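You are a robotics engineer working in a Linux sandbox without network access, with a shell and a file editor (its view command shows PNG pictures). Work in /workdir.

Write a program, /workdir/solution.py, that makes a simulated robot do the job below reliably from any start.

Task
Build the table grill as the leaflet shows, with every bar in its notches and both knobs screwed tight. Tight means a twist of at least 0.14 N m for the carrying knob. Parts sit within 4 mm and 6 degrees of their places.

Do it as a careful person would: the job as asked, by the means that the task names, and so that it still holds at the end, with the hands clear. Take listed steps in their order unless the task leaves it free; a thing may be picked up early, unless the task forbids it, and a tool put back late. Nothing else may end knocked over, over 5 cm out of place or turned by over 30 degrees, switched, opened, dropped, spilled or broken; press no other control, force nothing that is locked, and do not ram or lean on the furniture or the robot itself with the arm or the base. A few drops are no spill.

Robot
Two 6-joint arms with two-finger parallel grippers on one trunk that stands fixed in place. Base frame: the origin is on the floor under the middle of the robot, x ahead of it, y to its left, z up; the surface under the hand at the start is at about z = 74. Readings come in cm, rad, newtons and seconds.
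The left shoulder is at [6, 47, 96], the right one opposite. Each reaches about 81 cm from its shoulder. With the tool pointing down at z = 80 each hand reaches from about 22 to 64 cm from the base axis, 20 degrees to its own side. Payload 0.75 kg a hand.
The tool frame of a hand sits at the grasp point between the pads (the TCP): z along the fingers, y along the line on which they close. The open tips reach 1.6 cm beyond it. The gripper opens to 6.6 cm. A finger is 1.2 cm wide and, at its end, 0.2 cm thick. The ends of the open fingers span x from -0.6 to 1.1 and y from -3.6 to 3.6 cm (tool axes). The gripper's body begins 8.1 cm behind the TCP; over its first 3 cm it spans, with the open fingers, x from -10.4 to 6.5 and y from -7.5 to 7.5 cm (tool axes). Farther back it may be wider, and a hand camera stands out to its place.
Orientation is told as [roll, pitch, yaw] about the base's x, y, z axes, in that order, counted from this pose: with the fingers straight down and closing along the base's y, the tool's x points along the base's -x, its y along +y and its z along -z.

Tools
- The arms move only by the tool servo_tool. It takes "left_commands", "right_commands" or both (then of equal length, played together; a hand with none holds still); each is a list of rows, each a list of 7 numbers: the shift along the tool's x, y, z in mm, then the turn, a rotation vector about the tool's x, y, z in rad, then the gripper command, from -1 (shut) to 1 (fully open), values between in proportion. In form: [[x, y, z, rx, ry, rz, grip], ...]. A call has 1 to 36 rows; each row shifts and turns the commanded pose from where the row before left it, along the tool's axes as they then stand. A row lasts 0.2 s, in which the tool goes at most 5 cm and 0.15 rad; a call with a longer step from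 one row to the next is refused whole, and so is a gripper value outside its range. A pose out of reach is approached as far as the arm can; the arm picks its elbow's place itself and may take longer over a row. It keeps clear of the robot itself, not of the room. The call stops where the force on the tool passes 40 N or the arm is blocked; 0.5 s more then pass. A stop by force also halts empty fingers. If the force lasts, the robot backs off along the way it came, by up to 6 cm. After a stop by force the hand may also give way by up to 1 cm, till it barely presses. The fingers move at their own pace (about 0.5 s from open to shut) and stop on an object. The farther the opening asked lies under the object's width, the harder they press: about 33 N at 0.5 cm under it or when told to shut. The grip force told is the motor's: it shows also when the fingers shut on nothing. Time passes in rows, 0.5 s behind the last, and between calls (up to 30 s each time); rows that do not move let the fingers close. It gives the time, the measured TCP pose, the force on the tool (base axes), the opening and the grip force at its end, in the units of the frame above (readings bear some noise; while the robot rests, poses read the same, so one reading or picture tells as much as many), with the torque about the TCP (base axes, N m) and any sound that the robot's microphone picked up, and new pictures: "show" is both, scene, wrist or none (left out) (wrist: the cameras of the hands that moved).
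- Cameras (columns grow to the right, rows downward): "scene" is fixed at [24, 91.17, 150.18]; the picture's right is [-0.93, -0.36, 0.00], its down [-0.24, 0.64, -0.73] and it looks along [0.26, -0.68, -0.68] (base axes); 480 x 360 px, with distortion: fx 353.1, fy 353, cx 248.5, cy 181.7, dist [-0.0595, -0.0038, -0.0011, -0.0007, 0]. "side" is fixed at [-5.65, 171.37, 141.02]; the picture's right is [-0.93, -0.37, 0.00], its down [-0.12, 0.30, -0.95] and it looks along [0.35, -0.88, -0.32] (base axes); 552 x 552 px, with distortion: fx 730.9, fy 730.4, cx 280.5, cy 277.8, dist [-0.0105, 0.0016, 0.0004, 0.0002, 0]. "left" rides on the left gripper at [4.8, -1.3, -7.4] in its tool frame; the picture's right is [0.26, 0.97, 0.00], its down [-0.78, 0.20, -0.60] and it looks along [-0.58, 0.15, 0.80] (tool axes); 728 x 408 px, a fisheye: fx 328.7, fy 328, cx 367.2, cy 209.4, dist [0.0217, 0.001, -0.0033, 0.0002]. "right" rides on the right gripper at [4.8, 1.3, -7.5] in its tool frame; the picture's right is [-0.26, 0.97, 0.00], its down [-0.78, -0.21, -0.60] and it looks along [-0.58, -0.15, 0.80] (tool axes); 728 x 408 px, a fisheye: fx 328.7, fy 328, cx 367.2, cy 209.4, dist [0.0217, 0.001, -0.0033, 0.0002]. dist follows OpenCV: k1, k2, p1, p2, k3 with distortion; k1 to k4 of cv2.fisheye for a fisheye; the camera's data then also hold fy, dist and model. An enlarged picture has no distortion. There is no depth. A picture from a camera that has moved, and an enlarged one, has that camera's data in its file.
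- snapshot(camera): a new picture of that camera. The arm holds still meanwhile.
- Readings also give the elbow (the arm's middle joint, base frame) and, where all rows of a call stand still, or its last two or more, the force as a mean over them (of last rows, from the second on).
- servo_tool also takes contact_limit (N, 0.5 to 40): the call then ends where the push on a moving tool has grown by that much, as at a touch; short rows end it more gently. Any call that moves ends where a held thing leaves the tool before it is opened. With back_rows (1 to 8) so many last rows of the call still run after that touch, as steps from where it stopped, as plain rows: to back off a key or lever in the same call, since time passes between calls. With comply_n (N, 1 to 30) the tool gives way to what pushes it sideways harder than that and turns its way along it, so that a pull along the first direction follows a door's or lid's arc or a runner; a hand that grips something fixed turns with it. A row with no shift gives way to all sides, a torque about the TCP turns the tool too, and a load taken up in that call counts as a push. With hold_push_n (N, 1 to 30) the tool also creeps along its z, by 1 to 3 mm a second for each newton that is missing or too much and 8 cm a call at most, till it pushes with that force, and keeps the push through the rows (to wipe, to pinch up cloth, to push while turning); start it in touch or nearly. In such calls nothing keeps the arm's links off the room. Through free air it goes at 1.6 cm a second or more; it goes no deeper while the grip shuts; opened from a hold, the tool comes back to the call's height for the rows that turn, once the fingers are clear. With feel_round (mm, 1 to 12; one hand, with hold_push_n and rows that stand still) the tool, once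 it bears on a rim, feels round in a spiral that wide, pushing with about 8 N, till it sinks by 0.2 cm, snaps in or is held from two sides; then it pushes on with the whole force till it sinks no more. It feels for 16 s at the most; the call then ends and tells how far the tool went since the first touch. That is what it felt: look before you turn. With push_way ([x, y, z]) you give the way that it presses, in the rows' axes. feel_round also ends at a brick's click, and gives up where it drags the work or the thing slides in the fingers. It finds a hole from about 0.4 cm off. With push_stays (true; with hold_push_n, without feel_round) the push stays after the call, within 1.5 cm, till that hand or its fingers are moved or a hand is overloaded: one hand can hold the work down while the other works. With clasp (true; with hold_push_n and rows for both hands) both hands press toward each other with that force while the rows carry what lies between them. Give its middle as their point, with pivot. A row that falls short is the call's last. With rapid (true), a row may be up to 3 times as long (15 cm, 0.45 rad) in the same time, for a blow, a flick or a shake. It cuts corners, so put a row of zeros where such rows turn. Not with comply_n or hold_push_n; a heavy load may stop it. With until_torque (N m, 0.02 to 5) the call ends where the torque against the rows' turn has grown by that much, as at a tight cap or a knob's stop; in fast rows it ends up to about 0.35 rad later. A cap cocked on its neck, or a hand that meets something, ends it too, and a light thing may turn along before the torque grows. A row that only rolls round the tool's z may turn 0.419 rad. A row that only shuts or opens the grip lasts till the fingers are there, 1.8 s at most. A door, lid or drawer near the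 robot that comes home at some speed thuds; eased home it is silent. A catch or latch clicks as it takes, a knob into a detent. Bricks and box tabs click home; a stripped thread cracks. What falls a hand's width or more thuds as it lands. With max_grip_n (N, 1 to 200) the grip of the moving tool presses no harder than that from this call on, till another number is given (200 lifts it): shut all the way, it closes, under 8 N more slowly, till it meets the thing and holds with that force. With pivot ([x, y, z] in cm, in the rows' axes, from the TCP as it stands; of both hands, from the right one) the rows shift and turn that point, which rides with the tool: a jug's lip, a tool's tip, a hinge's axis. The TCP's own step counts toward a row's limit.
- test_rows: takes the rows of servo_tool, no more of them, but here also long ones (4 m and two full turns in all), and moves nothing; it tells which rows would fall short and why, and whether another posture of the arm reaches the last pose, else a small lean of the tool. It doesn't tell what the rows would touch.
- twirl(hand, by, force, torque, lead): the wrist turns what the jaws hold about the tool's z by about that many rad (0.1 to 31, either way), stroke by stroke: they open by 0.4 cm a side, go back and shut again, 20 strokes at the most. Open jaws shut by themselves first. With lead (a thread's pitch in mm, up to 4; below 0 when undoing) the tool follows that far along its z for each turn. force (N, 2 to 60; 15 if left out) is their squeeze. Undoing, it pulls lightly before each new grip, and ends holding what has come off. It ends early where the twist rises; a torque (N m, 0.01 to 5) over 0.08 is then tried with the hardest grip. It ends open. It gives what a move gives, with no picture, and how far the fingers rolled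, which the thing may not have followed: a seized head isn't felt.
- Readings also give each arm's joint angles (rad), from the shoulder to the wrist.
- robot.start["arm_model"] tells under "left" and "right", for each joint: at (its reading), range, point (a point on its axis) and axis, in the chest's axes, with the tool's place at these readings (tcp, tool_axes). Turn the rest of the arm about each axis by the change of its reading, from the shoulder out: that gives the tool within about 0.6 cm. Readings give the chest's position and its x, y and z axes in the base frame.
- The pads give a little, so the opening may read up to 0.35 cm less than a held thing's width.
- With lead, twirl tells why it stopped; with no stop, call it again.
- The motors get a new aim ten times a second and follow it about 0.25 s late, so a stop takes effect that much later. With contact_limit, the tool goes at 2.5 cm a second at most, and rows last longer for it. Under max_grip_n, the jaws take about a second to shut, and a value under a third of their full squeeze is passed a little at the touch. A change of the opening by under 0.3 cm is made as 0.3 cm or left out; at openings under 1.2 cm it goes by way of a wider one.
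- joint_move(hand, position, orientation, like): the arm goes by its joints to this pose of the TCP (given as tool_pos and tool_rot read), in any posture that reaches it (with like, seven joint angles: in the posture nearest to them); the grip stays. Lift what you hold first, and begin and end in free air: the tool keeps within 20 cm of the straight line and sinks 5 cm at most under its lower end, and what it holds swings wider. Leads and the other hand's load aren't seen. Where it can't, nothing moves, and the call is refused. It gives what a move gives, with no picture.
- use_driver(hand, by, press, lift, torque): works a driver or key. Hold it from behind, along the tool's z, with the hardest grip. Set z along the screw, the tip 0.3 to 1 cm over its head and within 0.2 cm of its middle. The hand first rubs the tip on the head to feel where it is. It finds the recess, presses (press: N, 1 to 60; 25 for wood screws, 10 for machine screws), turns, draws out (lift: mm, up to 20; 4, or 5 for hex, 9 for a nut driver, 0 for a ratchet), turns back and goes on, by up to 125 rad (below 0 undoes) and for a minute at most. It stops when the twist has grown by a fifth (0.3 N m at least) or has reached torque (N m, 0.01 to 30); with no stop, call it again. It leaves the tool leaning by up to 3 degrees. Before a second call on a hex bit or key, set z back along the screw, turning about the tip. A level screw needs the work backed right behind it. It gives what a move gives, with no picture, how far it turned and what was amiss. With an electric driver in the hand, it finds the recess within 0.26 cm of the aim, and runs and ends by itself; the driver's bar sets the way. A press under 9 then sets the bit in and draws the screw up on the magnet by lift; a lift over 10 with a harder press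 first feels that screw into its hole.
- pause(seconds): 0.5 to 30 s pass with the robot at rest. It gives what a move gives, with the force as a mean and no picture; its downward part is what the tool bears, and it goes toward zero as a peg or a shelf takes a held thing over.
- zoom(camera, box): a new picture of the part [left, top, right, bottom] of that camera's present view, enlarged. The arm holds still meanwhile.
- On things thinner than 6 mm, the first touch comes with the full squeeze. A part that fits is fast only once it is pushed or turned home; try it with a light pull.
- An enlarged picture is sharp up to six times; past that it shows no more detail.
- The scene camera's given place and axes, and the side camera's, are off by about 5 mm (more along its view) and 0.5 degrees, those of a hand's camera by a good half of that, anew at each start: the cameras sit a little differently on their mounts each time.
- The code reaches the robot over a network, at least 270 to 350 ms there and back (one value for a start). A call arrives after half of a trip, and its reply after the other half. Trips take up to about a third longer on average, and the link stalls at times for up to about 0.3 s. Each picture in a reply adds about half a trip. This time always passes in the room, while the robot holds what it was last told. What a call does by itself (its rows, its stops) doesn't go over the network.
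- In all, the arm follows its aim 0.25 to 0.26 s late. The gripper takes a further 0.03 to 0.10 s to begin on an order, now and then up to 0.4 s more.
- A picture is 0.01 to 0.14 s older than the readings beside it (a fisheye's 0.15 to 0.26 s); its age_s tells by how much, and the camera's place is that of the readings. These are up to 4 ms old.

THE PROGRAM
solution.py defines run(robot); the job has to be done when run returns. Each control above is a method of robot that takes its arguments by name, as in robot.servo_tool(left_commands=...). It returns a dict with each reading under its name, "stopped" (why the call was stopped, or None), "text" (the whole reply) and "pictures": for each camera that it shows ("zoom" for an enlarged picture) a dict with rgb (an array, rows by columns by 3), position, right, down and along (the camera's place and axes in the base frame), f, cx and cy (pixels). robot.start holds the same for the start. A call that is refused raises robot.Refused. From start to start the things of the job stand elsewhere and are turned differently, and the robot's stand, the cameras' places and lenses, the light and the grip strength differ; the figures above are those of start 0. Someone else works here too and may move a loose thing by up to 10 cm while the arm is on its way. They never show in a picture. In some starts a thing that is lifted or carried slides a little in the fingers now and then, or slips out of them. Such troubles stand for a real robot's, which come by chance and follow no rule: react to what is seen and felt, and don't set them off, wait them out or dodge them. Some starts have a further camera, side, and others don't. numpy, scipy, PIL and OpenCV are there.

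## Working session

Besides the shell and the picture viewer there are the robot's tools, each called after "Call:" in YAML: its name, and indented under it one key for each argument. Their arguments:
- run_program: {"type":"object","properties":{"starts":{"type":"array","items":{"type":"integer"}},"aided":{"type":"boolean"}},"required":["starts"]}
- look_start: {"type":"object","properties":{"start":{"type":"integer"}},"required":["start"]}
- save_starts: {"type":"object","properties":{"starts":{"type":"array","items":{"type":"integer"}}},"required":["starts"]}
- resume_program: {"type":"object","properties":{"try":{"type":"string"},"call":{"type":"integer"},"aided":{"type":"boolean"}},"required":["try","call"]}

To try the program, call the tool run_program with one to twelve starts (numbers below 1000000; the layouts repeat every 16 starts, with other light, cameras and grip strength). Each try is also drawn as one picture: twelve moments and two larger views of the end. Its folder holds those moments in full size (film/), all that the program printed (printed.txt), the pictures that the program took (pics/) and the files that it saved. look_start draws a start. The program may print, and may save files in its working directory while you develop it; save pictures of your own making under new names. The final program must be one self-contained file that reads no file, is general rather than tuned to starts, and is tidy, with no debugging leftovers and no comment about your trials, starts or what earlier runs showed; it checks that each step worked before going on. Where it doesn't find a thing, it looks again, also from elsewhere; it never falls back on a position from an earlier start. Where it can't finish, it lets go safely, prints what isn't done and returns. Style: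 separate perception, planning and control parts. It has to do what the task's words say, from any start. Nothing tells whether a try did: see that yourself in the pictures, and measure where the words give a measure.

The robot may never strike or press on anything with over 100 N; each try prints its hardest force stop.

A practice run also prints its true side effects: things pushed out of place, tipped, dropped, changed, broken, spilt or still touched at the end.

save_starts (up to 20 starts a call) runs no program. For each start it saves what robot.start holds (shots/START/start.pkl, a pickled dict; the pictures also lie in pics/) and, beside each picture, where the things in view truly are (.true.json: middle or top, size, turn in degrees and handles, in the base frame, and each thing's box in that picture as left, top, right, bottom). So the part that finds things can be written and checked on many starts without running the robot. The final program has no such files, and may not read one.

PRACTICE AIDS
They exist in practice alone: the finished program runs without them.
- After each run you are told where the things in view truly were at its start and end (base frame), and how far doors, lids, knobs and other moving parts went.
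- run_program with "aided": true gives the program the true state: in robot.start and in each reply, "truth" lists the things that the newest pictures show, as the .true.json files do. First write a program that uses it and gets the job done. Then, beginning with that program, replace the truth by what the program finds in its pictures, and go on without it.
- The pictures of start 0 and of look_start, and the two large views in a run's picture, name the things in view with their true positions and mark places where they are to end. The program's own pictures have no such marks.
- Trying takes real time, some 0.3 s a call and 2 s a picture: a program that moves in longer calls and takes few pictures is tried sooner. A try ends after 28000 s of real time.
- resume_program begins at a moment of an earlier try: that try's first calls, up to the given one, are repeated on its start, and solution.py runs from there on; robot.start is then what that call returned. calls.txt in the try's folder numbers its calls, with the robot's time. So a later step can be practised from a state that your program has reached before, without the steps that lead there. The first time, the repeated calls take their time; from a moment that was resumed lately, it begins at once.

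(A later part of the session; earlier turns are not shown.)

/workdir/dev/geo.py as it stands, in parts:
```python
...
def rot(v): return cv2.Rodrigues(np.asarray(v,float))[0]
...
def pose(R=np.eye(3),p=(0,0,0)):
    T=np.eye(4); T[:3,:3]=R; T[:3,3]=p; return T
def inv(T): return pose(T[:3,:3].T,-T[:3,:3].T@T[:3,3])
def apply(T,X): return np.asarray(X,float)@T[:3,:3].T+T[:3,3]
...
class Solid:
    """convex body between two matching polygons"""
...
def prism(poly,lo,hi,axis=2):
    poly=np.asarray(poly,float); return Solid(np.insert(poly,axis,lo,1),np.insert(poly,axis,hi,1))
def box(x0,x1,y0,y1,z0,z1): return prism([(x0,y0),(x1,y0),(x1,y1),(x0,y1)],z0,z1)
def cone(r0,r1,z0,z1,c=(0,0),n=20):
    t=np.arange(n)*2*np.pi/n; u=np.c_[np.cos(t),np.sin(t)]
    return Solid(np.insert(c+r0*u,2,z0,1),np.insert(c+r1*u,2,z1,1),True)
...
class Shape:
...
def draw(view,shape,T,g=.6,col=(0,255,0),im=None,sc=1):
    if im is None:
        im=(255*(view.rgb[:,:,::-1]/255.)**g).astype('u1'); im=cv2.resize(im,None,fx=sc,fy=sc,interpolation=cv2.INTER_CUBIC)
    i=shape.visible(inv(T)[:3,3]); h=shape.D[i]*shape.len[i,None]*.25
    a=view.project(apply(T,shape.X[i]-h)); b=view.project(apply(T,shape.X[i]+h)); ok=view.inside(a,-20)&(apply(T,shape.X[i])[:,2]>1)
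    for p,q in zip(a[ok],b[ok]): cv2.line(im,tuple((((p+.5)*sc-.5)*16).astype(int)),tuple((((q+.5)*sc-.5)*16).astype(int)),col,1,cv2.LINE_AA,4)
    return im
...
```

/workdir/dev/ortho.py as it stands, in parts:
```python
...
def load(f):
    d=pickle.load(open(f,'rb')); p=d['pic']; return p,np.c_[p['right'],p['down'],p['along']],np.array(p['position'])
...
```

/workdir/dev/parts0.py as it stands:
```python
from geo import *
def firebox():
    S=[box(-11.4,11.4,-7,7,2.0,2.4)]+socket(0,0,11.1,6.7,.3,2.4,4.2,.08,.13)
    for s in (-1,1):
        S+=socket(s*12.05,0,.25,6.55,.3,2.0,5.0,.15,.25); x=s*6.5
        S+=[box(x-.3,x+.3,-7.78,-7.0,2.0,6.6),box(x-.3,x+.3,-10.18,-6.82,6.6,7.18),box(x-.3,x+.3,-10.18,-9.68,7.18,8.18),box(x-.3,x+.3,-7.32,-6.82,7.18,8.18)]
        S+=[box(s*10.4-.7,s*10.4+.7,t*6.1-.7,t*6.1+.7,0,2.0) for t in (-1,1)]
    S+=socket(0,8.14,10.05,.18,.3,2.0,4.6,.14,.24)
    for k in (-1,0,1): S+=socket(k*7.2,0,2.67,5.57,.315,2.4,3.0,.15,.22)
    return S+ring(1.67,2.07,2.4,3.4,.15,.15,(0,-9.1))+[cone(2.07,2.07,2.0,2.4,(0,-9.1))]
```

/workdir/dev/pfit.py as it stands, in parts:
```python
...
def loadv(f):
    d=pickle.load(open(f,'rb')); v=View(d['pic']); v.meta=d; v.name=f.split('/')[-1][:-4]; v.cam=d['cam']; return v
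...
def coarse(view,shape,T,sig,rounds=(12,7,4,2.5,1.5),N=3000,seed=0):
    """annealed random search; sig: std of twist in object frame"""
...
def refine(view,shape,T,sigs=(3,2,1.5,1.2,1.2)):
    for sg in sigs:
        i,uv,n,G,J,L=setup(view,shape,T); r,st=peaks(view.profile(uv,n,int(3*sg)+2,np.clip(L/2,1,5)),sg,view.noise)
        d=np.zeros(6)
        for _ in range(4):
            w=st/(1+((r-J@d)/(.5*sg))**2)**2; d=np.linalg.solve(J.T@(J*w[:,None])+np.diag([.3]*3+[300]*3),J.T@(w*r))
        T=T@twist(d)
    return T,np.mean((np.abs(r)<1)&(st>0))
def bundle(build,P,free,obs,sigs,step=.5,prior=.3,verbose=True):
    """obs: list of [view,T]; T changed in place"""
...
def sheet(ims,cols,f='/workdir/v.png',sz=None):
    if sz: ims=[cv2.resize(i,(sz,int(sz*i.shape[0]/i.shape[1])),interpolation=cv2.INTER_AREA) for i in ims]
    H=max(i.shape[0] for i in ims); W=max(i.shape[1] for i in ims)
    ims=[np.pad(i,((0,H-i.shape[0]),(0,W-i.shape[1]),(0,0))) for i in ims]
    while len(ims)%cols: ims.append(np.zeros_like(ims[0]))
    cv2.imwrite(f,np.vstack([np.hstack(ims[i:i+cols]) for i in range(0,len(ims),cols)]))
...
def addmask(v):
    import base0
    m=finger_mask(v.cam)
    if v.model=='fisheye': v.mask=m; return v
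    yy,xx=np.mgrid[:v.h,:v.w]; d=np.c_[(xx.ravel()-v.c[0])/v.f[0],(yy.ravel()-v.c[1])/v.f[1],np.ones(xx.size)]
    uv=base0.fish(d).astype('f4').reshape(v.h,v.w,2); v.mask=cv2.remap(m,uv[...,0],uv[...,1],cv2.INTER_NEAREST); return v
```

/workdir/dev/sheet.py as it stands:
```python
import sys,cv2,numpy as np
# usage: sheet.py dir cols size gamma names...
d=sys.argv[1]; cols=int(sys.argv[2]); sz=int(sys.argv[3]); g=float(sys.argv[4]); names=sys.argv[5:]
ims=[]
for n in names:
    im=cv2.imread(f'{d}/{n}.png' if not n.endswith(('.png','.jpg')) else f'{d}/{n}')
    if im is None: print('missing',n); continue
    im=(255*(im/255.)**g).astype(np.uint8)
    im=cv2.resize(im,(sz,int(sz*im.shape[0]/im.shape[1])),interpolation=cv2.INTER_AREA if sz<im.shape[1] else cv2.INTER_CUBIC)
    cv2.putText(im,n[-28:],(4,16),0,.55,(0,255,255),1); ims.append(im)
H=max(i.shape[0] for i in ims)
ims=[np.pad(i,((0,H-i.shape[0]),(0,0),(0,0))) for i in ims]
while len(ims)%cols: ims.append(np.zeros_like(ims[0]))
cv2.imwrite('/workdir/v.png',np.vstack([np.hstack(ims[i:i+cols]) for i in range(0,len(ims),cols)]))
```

View /workdir/v.png

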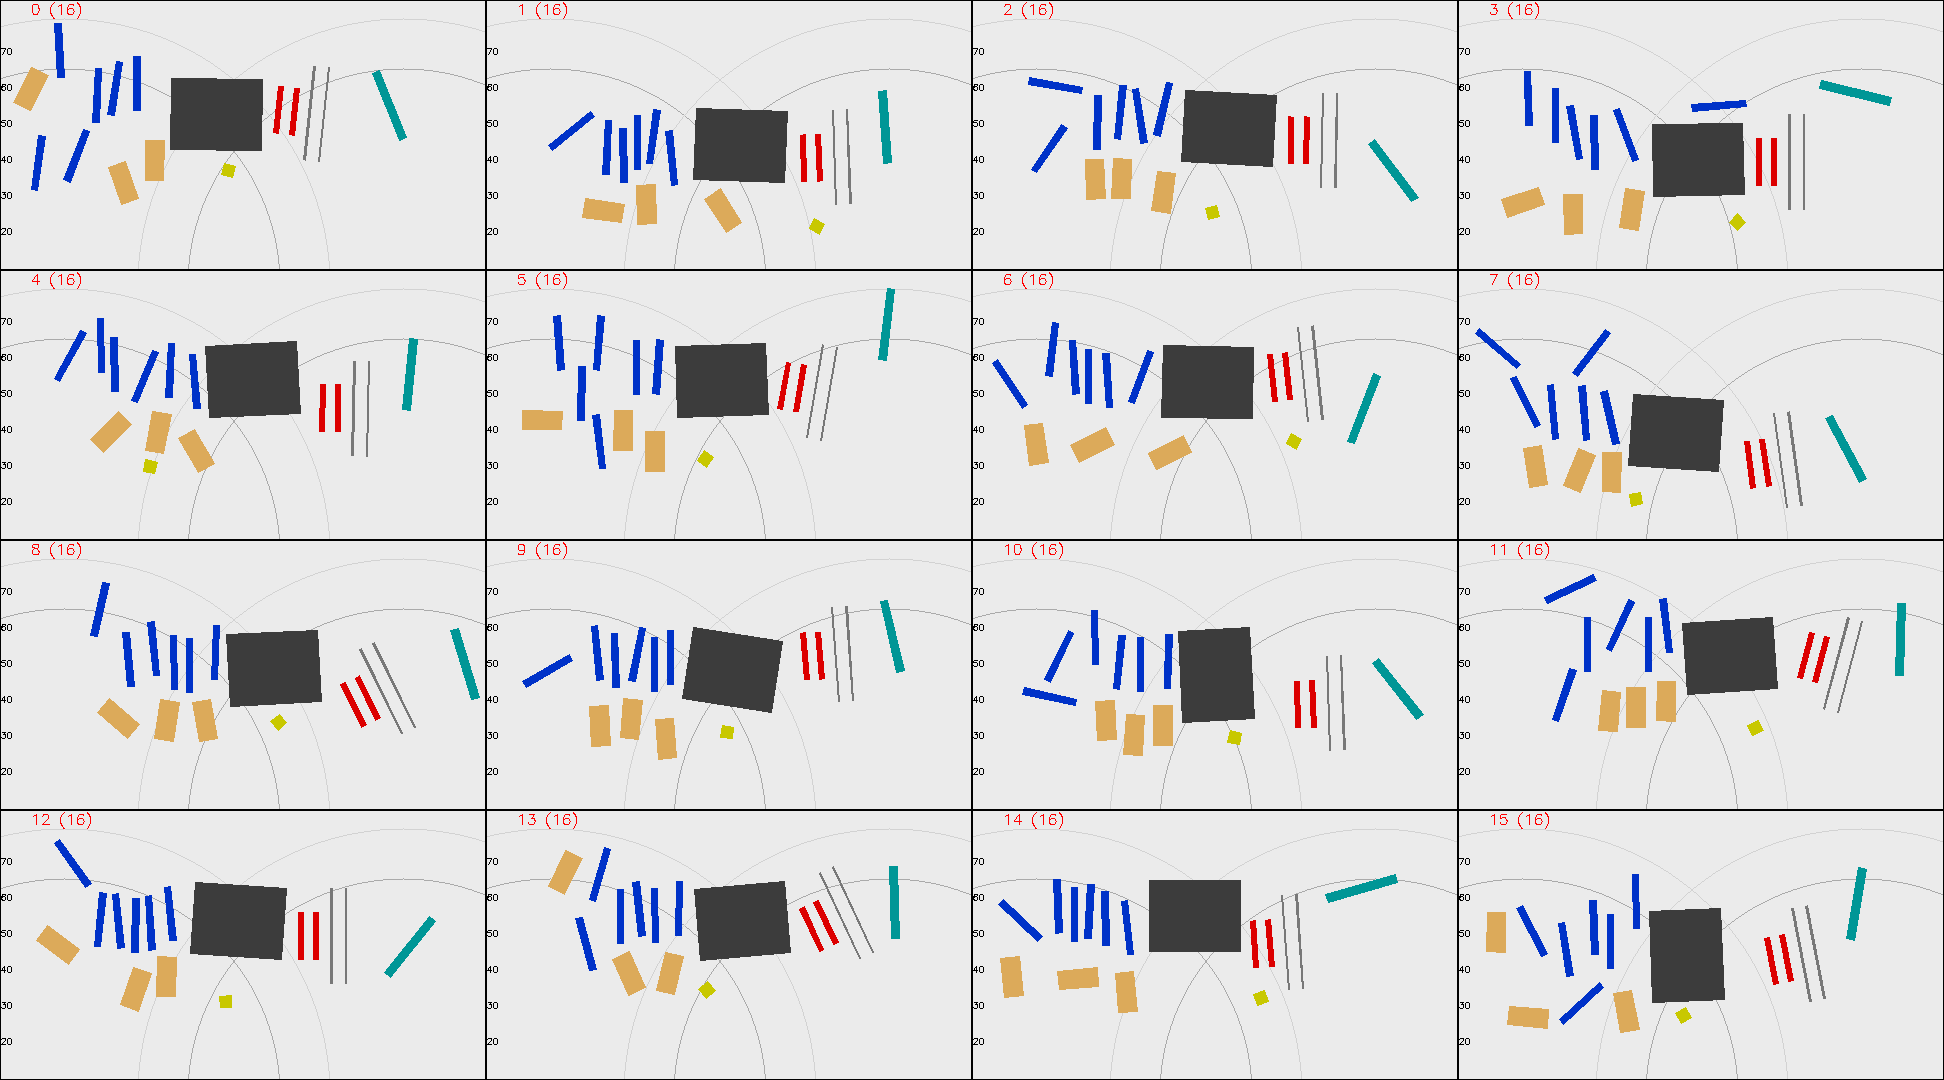

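```bash
cd /workdir
ls runs/006_start3/*.png | xargs -n1 basename | tr '\n' ' '; python3 dev/sheet.py runs/006_start3 3 640 0.8 P0 P1 P2 P3 F0 F1
```

```text
B0.png B1.png B2.png B4.png F0.png F1.png G0.png G1.png G2.png H0.png H0s.png K0.png P0.png P1.png P2.png P3.png film.png 
```

View /workdir/v.png

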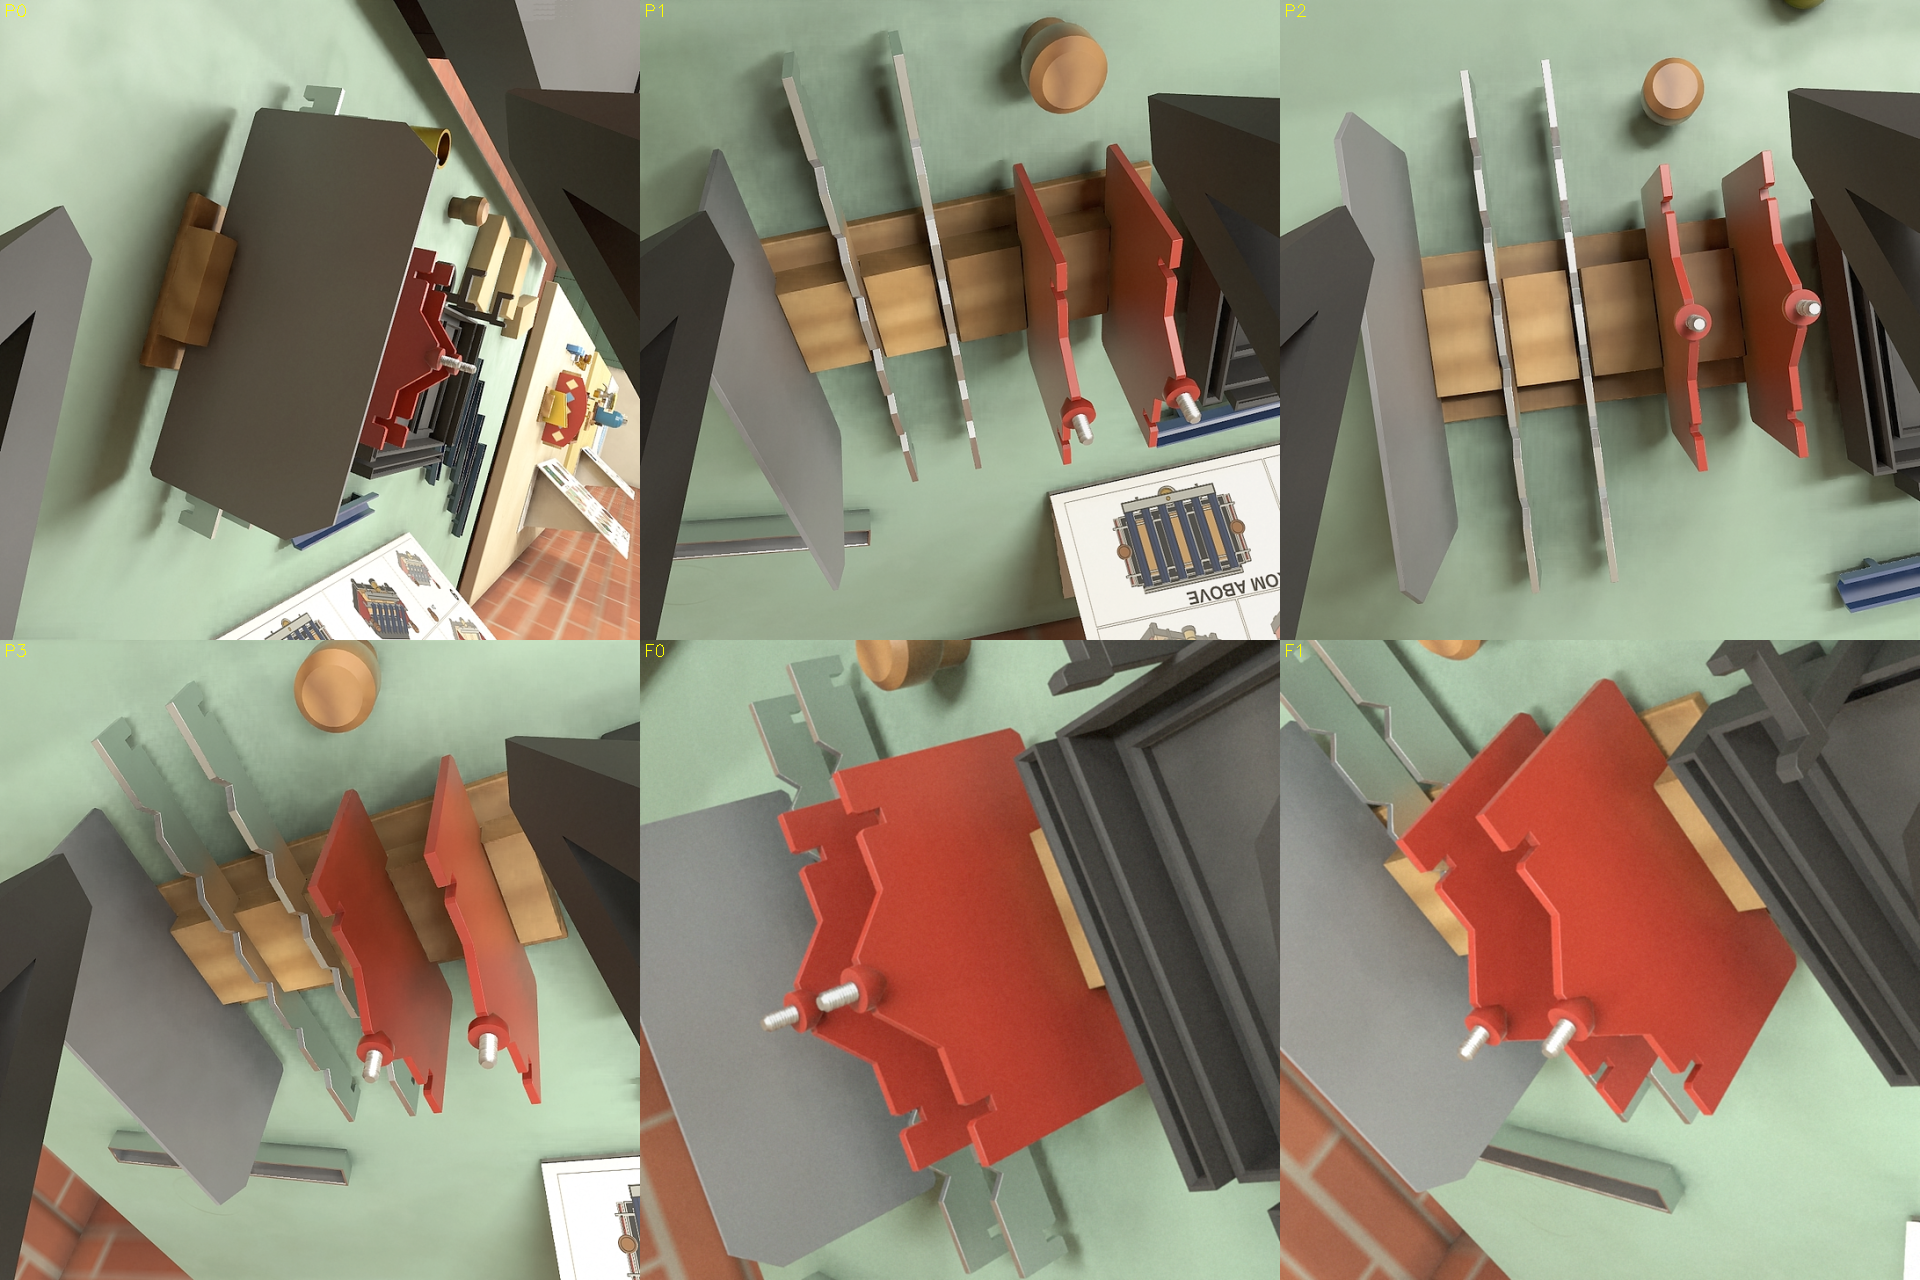

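```bash
cd /workdir/dev && cat > rk.py <<'EOF'
from pfit import *
import parts0
def moved(S,T):
    return [Solid(apply(T,q.a),apply(T,q.b),q.round,q.seen) for q in S]
def plate(polys,t): return [prism(p,-t/2,t/2,1) for p in polys]
def mir(p): return [(-x,z) for x,z in p][::-1]
def frame(P):
    w,c,nz,h,n0,n1,l,lz=P['fw'],P['fc'],P['fnz'],P['fh'],P['fn']-P['fnw'],P['fn']+P['fnw'],P['fl'],P['flz']
    ear=[(n1,nz),(w,nz),(w,h),(n1+l,h),(n1,h-lz)]
    S=plate([[(-w,c),(c-w,0),(w-c,0),(w,c),(w,nz),(-w,nz)],ear,mir(ear),[(-n0,nz),(n0,nz),(n0,h-lz),(n0-l,h),(l-n0,h),(-n0,h-lz)],
        [(-P['g0'],h),(P['g0'],h),(P['g1'],P['gz']),(-P['g1'],P['gz'])]],P['ft'])
    return S+[cone(P['br'],P['br'],P['b0'],P['b1'],n=16),cone(P['sr'],P['sr'],P['b1'],P['s1'],n=12)]
def bearer(P):
    w,h,vz,vw,p,s,sw,sz,l=P['bw'],P['bh'],P['bh']-P['vd'],P['vw'],P['pitch'],P['bs'],P['bsw'],P['bsz'],P['bl']
    polys=[[(-w,sz),(w,sz),(w,vz),(-w,vz)],[(l+sw-s,0),(s-sw-l,0),(s-sw,P['blz']),(s-sw,sz),(sw-s,sz),(sw-s,P['blz'])]]
    foot=[(s+sw+l,0),(w,0),(w,sz),(s+sw,sz),(s+sw,P['blz'])]; end=[(2.5*p,vz),(w,vz),(w,h),(2.5*p+vw,h)]
    polys+=[foot,mir(foot),end,mir(end)]+[[((k-.5)*p,vz),((k+.5)*p,vz),((k+.5)*p-vw,h),((k-.5)*p+vw,h)] for k in range(-2,3)]
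    return plate(polys,P['bt'])
def back(P):
    w,h,c,d=P['pw'],P['ph'],P['pc'],P['pd']
    return plate([[(-w,d),(d-w,0),(w-d,0),(w,d),(w,h-c),(w-c,h),(c-w,h),(-w,h-c)]],P['pt'])
def knob(P):
    z=[0,P['k1'],P['k2'],P['k3'],P['k4']]; r=[P['r0'],P['r0'],P['r2'],P['r2'],P['r4']]
    return [cone(r[0],P['r1'],0,z[1]),cone(P['r1'],r[2],z[1],z[2]),cone(r[2],r[3],z[2],z[3]),cone(r[3],r[4],z[3],z[4])]
def rack(P):
    ys=[P['y0'],P['y1'],P['y2'],P['y3'],P['y4']]; g=[P['gf'],P['gf'],P['gb'],P['gb'],P['gp']]
    lo=[P['e0']]+[y-k for y,k in zip(ys,g)]; hi=[y+k for y,k in zip(ys,g)]+[P['e1']]
    return [box(-P['rx'],P['rx'],P['ry1'],P['ry0'],0,P['rz'])]+[box(-P['kx'],P['kx'],b,a,P['rz'],P['kz']) for a,b in zip(lo,hi)]
def build(P):
    S=rack(P)
    for i,f in enumerate((frame,frame,bearer,bearer,back)):
        S+=moved(f(P),pose(rot([P['a%d'%i]/10,0,0]),[P['x%d'%i],P['y%d'%i]+P['d%d'%i],1.]))
    return S+moved(knob(P),pose(p=[P['nx'],P['ny'],0]))
P=dict(fw=6.5,fc=.3,fnz=6.4,fh=7.5,fn=4.8,fnw=.25,fl=.15,flz=.2,g0=2.6,g1=.9,gz=9.,ft=.4,br=.7,b0=8.9,b1=9.4,sr=.3,s1=10.8,
 bw=13.1,bh=2.4,vd=.7,vw=.7,pitch=3.6,bs=12.05,bsw=.25,bsz=.9,bl=.15,blz=.2,bt=.4,pw=10,ph=11,pc=1.7,pd=.3,pt=.26,
 k1=1.5,k2=2.2,k3=3.,k4=3.4,r0=1.,r1=1.,r2=1.5,r4=1.15,nx=-10.5,ny=-1.,
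 y0=0,y1=-4.3,y2=-8.6,y3=-12.6,y4=-16.6,gf=.25,gb=.25,gp=.2,e0=2.2,e1=-18.8,rx=4.,ry0=2.4,ry1=-19.,rz=1.,kx=2.5,kz=2.8)
for i in range(5): P.update({'a%d'%i:0,'x%d'%i:0,'d%d'%i:0})
if __name__=='__main__':
    Tw=pose(p=[40,-18.5,74]); S=Shape(build(P),.5); obs=[]
    for n in 'P0 P1 P2 P3 F0 F1'.split():
        v=addmask(loadv(f'/workdir/runs/006_start3/{n}.pkl')); T=inv(v.T)@Tw
        best=max((refine(v,S,coarse(v,S,T,[.8,.8,.8,.04,.04,.04],rounds=(20,12,7,4,2.5),seed=k)) for k in range(3)),key=lambda r:r[1]); obs.append([v,best[0]]); print(n,best[1])
    pickle.dump([T for v,T in obs],open('rk_T.pkl','wb'))
    sheet([draw(v,S,T,.8) for v,T in obs],3,sz=640)
EOF
export OMP_NUM_THREADS=1; time python3 rk.py
```

```text
P0 0.634315424610052
P1 0.6511415525114155
P2 0.6704946996466431
P3 0.6204933586337761
F0 0.519774011299435
F1 0.5852272727272727
real	0m8.048s
user	0m7.576s
sys	0m0.361s
```

View /workdir/v.png

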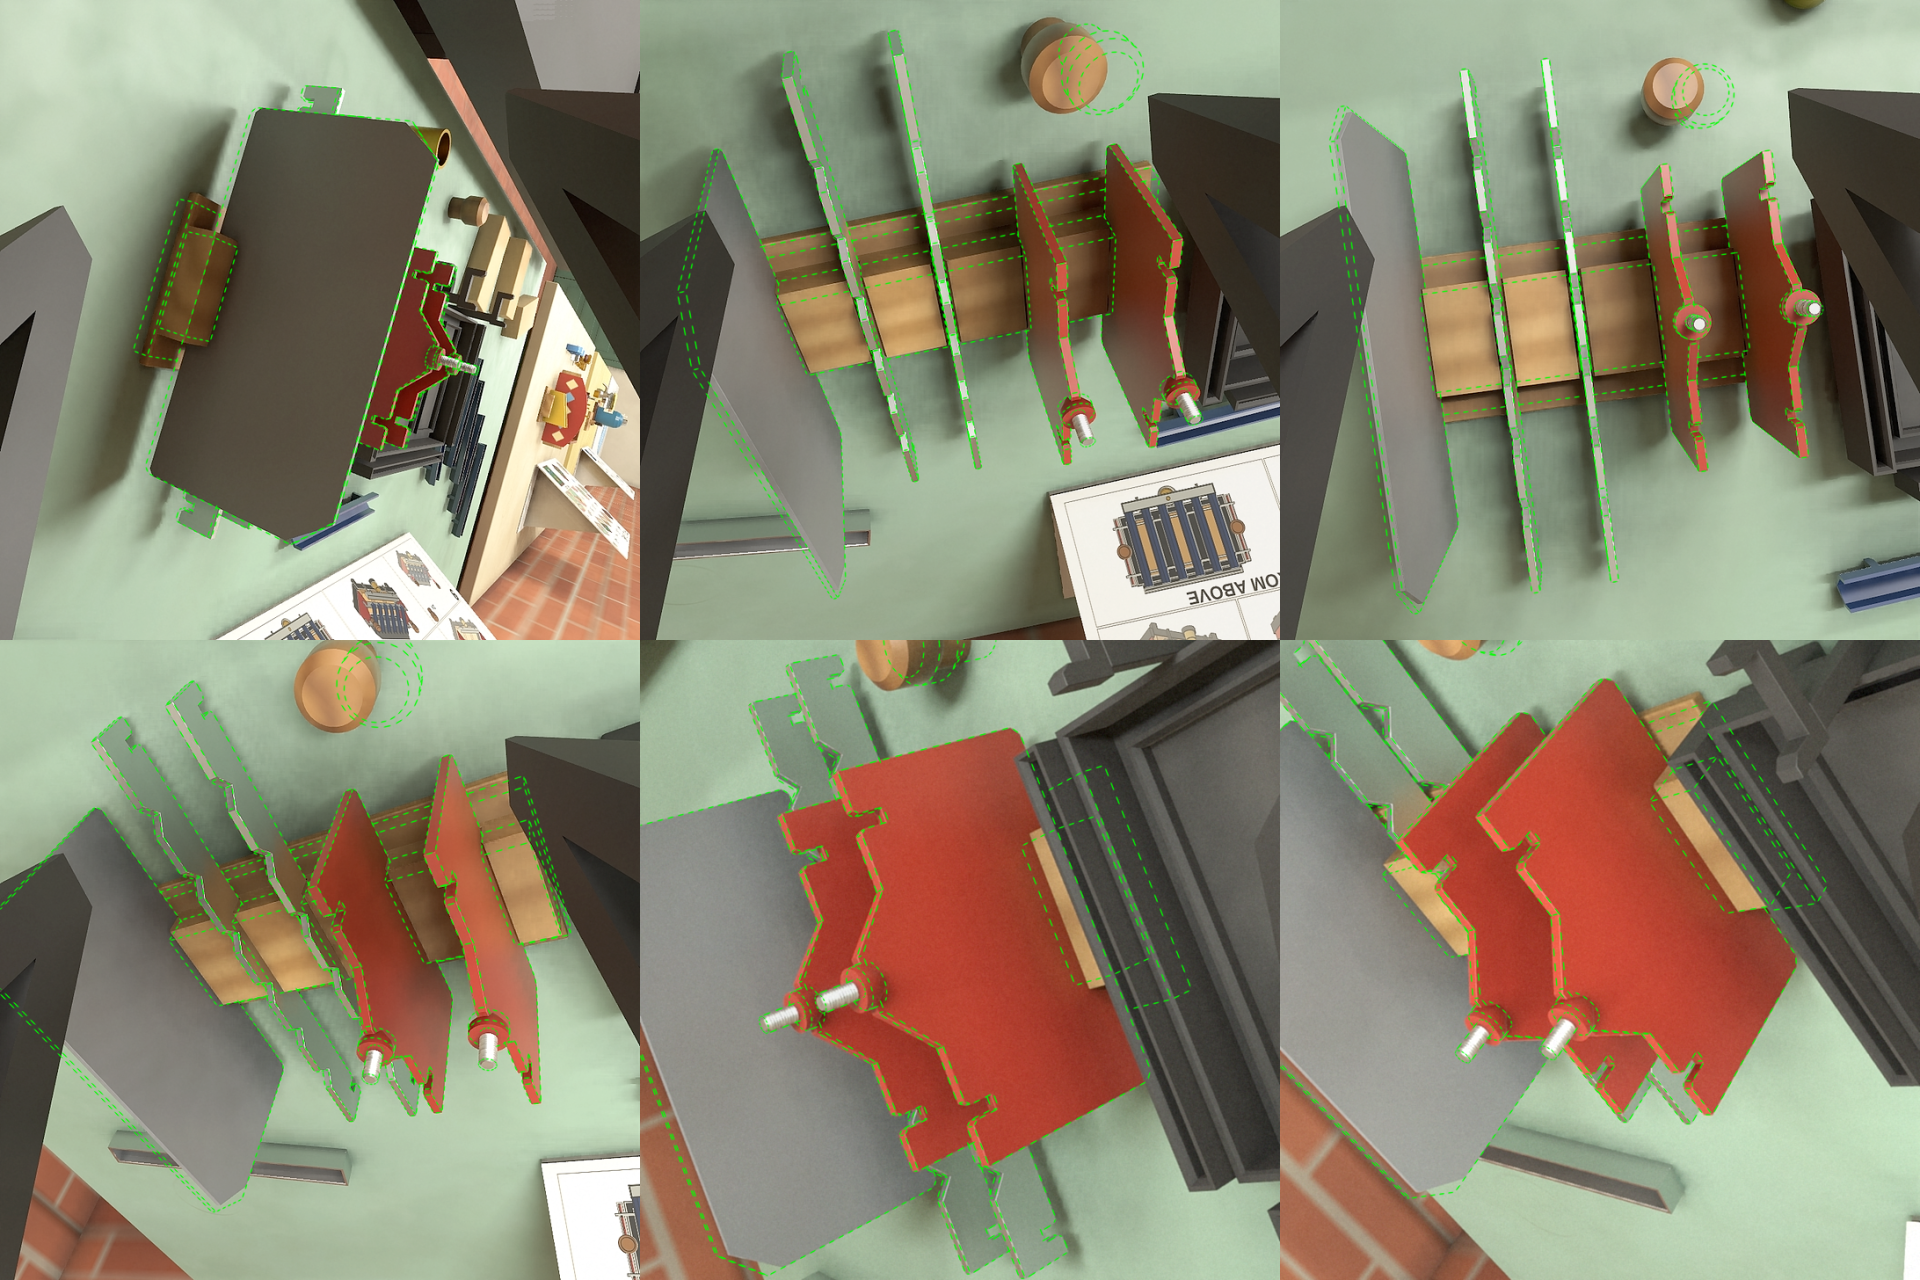

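```bash
cd /workdir/dev && cat > rk2.py <<'EOF'
from rk import *
import rk
P=dict(P,ph=10.6,nx=-10.7,ny=-2.2,rx=4.4,kx=2.7,kz=2.6,r2=1.6,r4=1.15,k4=3.6,k3=3.1,k2=2.0,k1=1.2,r0=1.05,r1=1.05)
Ts=pickle.load(open('rk_T.pkl','rb'))
obs=[[addmask(loadv(f'/workdir/runs/006_start3/{n}.pkl')),T] for n,T in zip('P0 P1 P2 P3 F0 F1'.split(),Ts)]
fixed='fw bw y0 d0 x0 s1'.split()
free=[k for k in P if k not in fixed]
P=bundle(build,P,free,obs,[8,6,4,3,2,1.5,1.2,1.2],step=.3)
pickle.dump((P,[T for v,T in obs]),open('rk_P.pkl','wb'))
S=Shape(build(P),.4)
sheet([draw(v,S,T,.8) for v,T in [obs[i] for i in (0,1,3,4)]],2)
EOF
export OMP_NUM_THREADS=1; time python3 rk2.py
```

```text
fc=0.309(0.023) fnz=6.479(0.013) fh=7.484(0.007) fn=4.807(0.004) fnw=0.260(0.004) fl=0.101(0.009) flz=0.194(0.016) g0=2.595(0.008) g1=0.906(0.011) gz=9.186(0.011) ft=0.389(0.003) br=0.710(0.003) b0=9.132(0.016) b1=9.603(0.008) sr=0.292(0.004) bh=2.367(0.005) vd=0.797(0.011) vw=0.799(0.006) pitch=3.603(0.003) bs=12.067(0.008) bsw=0.264(0.008) bsz=0.804(0.021) bl=0.144(0.062) blz=0.132(0.040) bt=0.401(0.003) pw=9.998(0.005) ph=10.489(0.007) pc=1.662(0.016) pd=0.297(0.028) pt=0.263(0.006) k1=1.131(0.072) k2=1.738(0.023) k3=3.100(0.300) k4=3.177(0.010) r0=1.121(0.011) r1=1.007(0.057) r2=1.503(0.005) r4=1.512(0.003) nx=-10.973(0.005) ny=-2.482(0.006) y1=-4.270(0.008) y2=-8.611(0.010) y3=-12.539(0.013) y4=-16.644(0.013) gf=0.324(0.006) gb=0.203(0.009) gp=0.201(0.012) e0=2.095(0.013) e1=-18.740(0.021) rx=4.500(0.004) ry0=2.063(0.015) ry1=-19.382(0.019) rz=0.517(0.009) kx=2.802(0.003) kz=2.339(0.007) a0=0.006(0.007) a1=-0.003(0.008) x1=-0.001(0.003) d1=-0.042(0.009) a2=0.046(0.027) x2=-0.005(0.006) d2=0.009(0.010) a3=-0.040(0.025) x3=-0.005(0.005) d3=-0.083(0.012) a4=-0.009(0.008) x4=-0.002(0.005) d4=0.018(0.012)
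inliers [0.85, 0.94, 0.93, 0.89, 0.71, 0.79]
real	0m8.385s
user	0m7.536s
sys	0m0.812s
```

View /workdir/v.png

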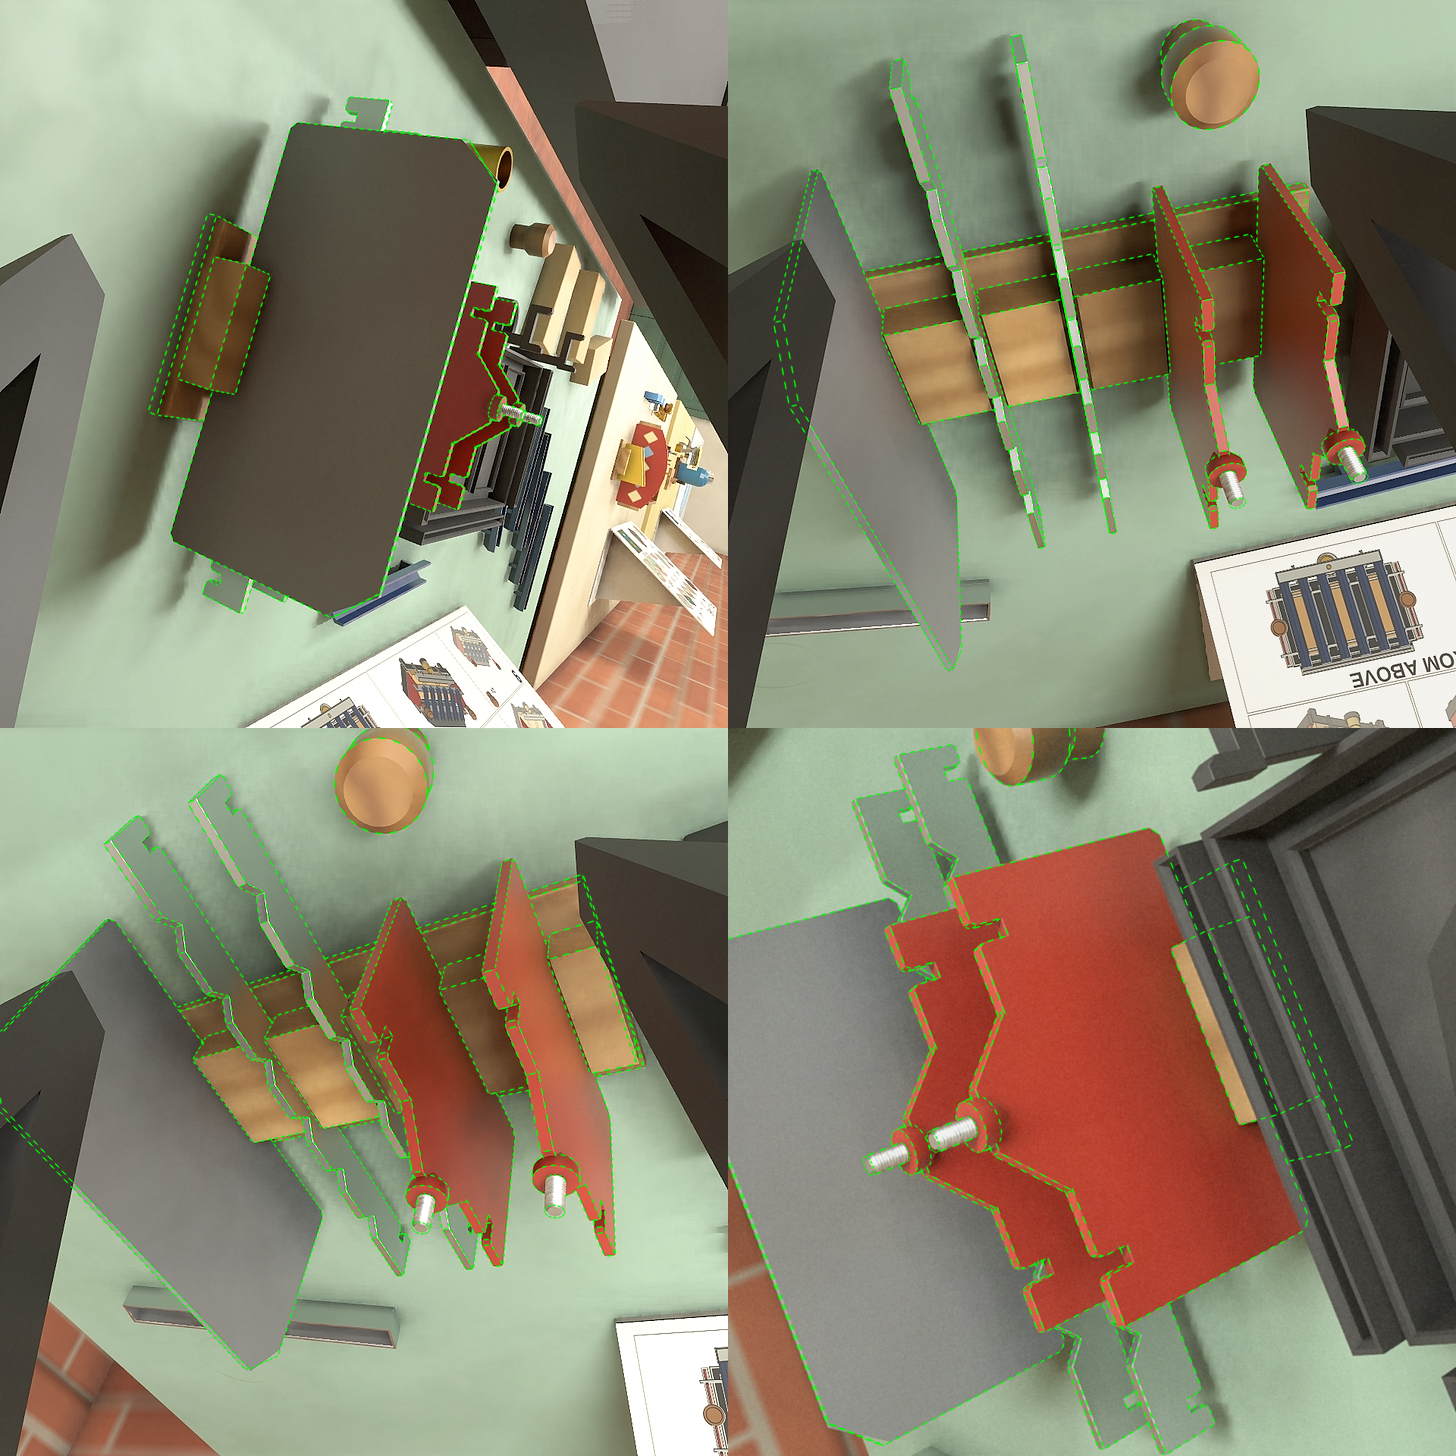

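```bash
cd /workdir && python3 dev/sheet.py runs/006_start3 4 480 0.7 B0 B1 B2 B4 G0 G1 G2 K0 && cp v.png v2.png && ls runs/007_start3/*.png | xargs -n1 basename | tr '\n' ' '
```

```text
H1.png H2.png S00.png S01.png S02.png S03.png S04.png S05.png S06.png S07.png S08.png S09.png S10.png S11.png S12.png S13.png S14.png S15.png S16.png S17.png S18.png S19.png S20.png S21.png S22.png S23.png S24.png S25.png S26.png S27.png S28.png S29.png S30.png S31.png S32.png S33.png S34.png S35.png Z00.png film.png lf+0.4.png lf+1.0.png lf-0.2.png lf-0.8.png lf-1.0.png lz+0.4.png lz+1.0.png lz-0.2.png lz-0.8.png lz-1.0.png rf+0.4.png rf+1.0.png rf-0.2.png rf-0.8.png rf-1.0.png rz+0.4.png rz+1.0.png rz-0.2.png rz-0.8.png rz-1.0.png 
```

View /workdir/v2.png

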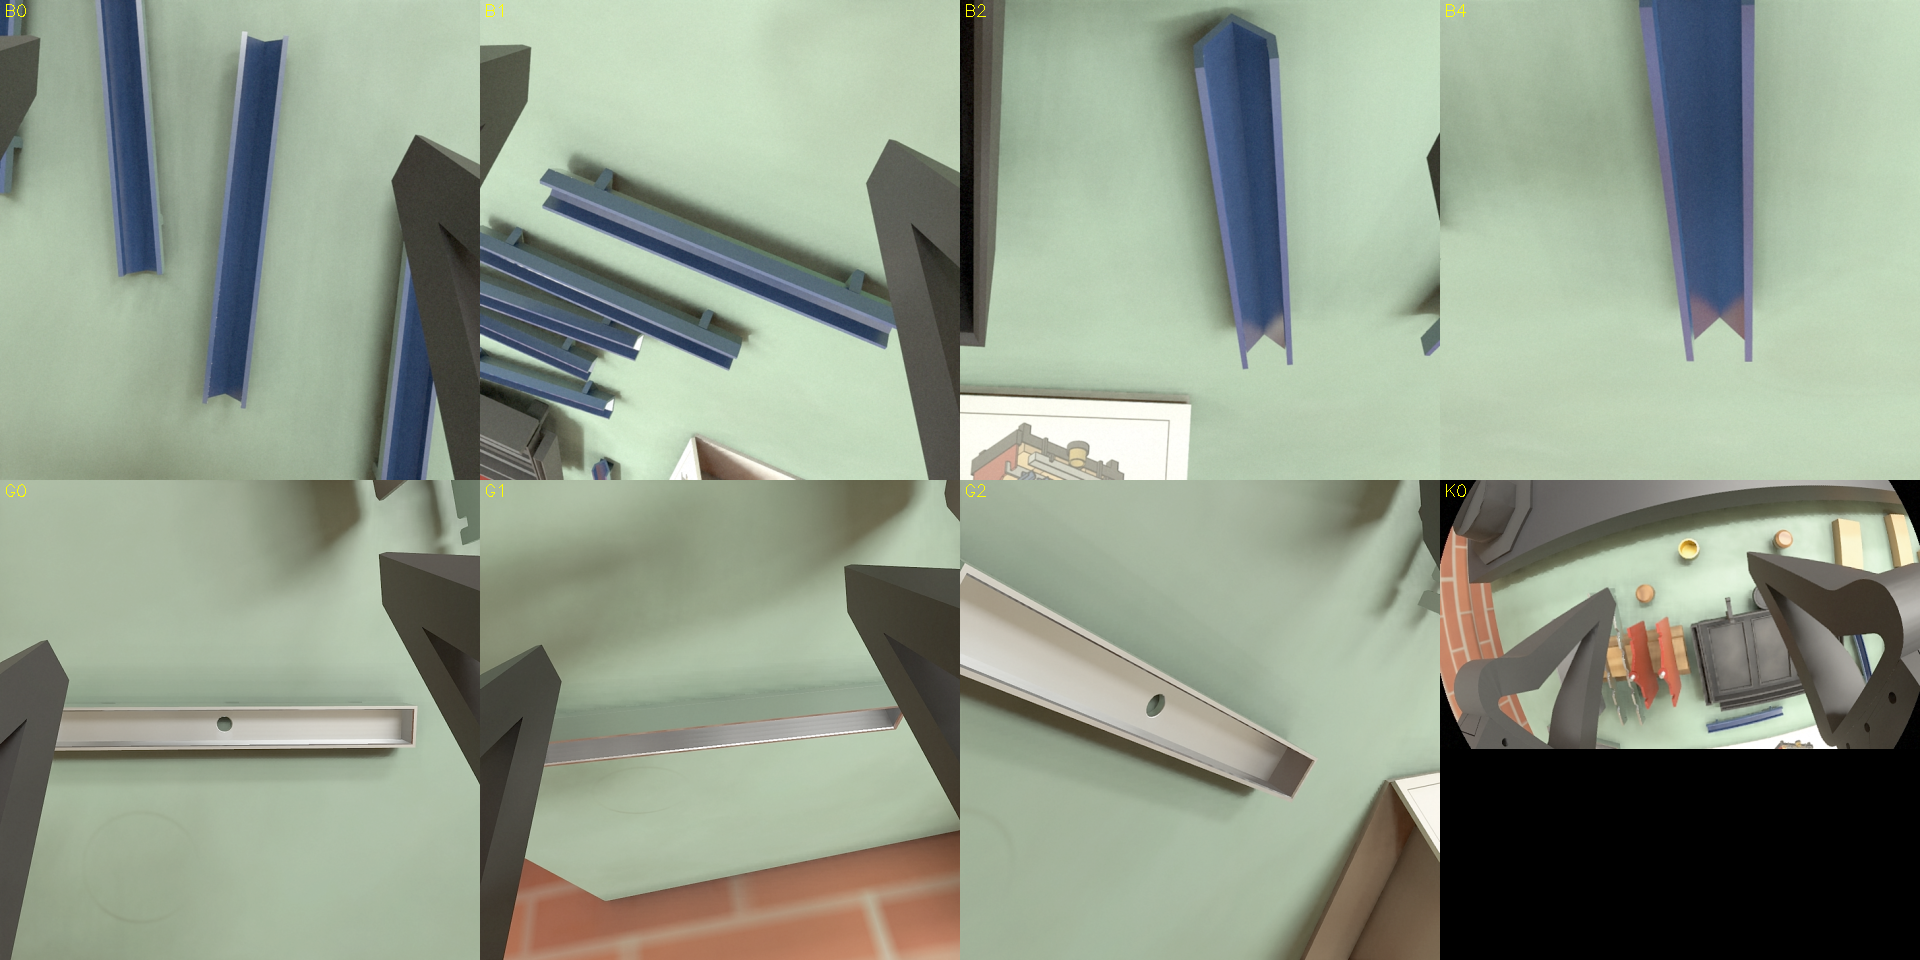

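```bash
cd /workdir && python3 dev/sheet.py runs/007_start3 3 640 0.6 lf+1.0 lf-0.2 lf-1.0 lz+1.0 H1 H2
```

```text
(no output)
```

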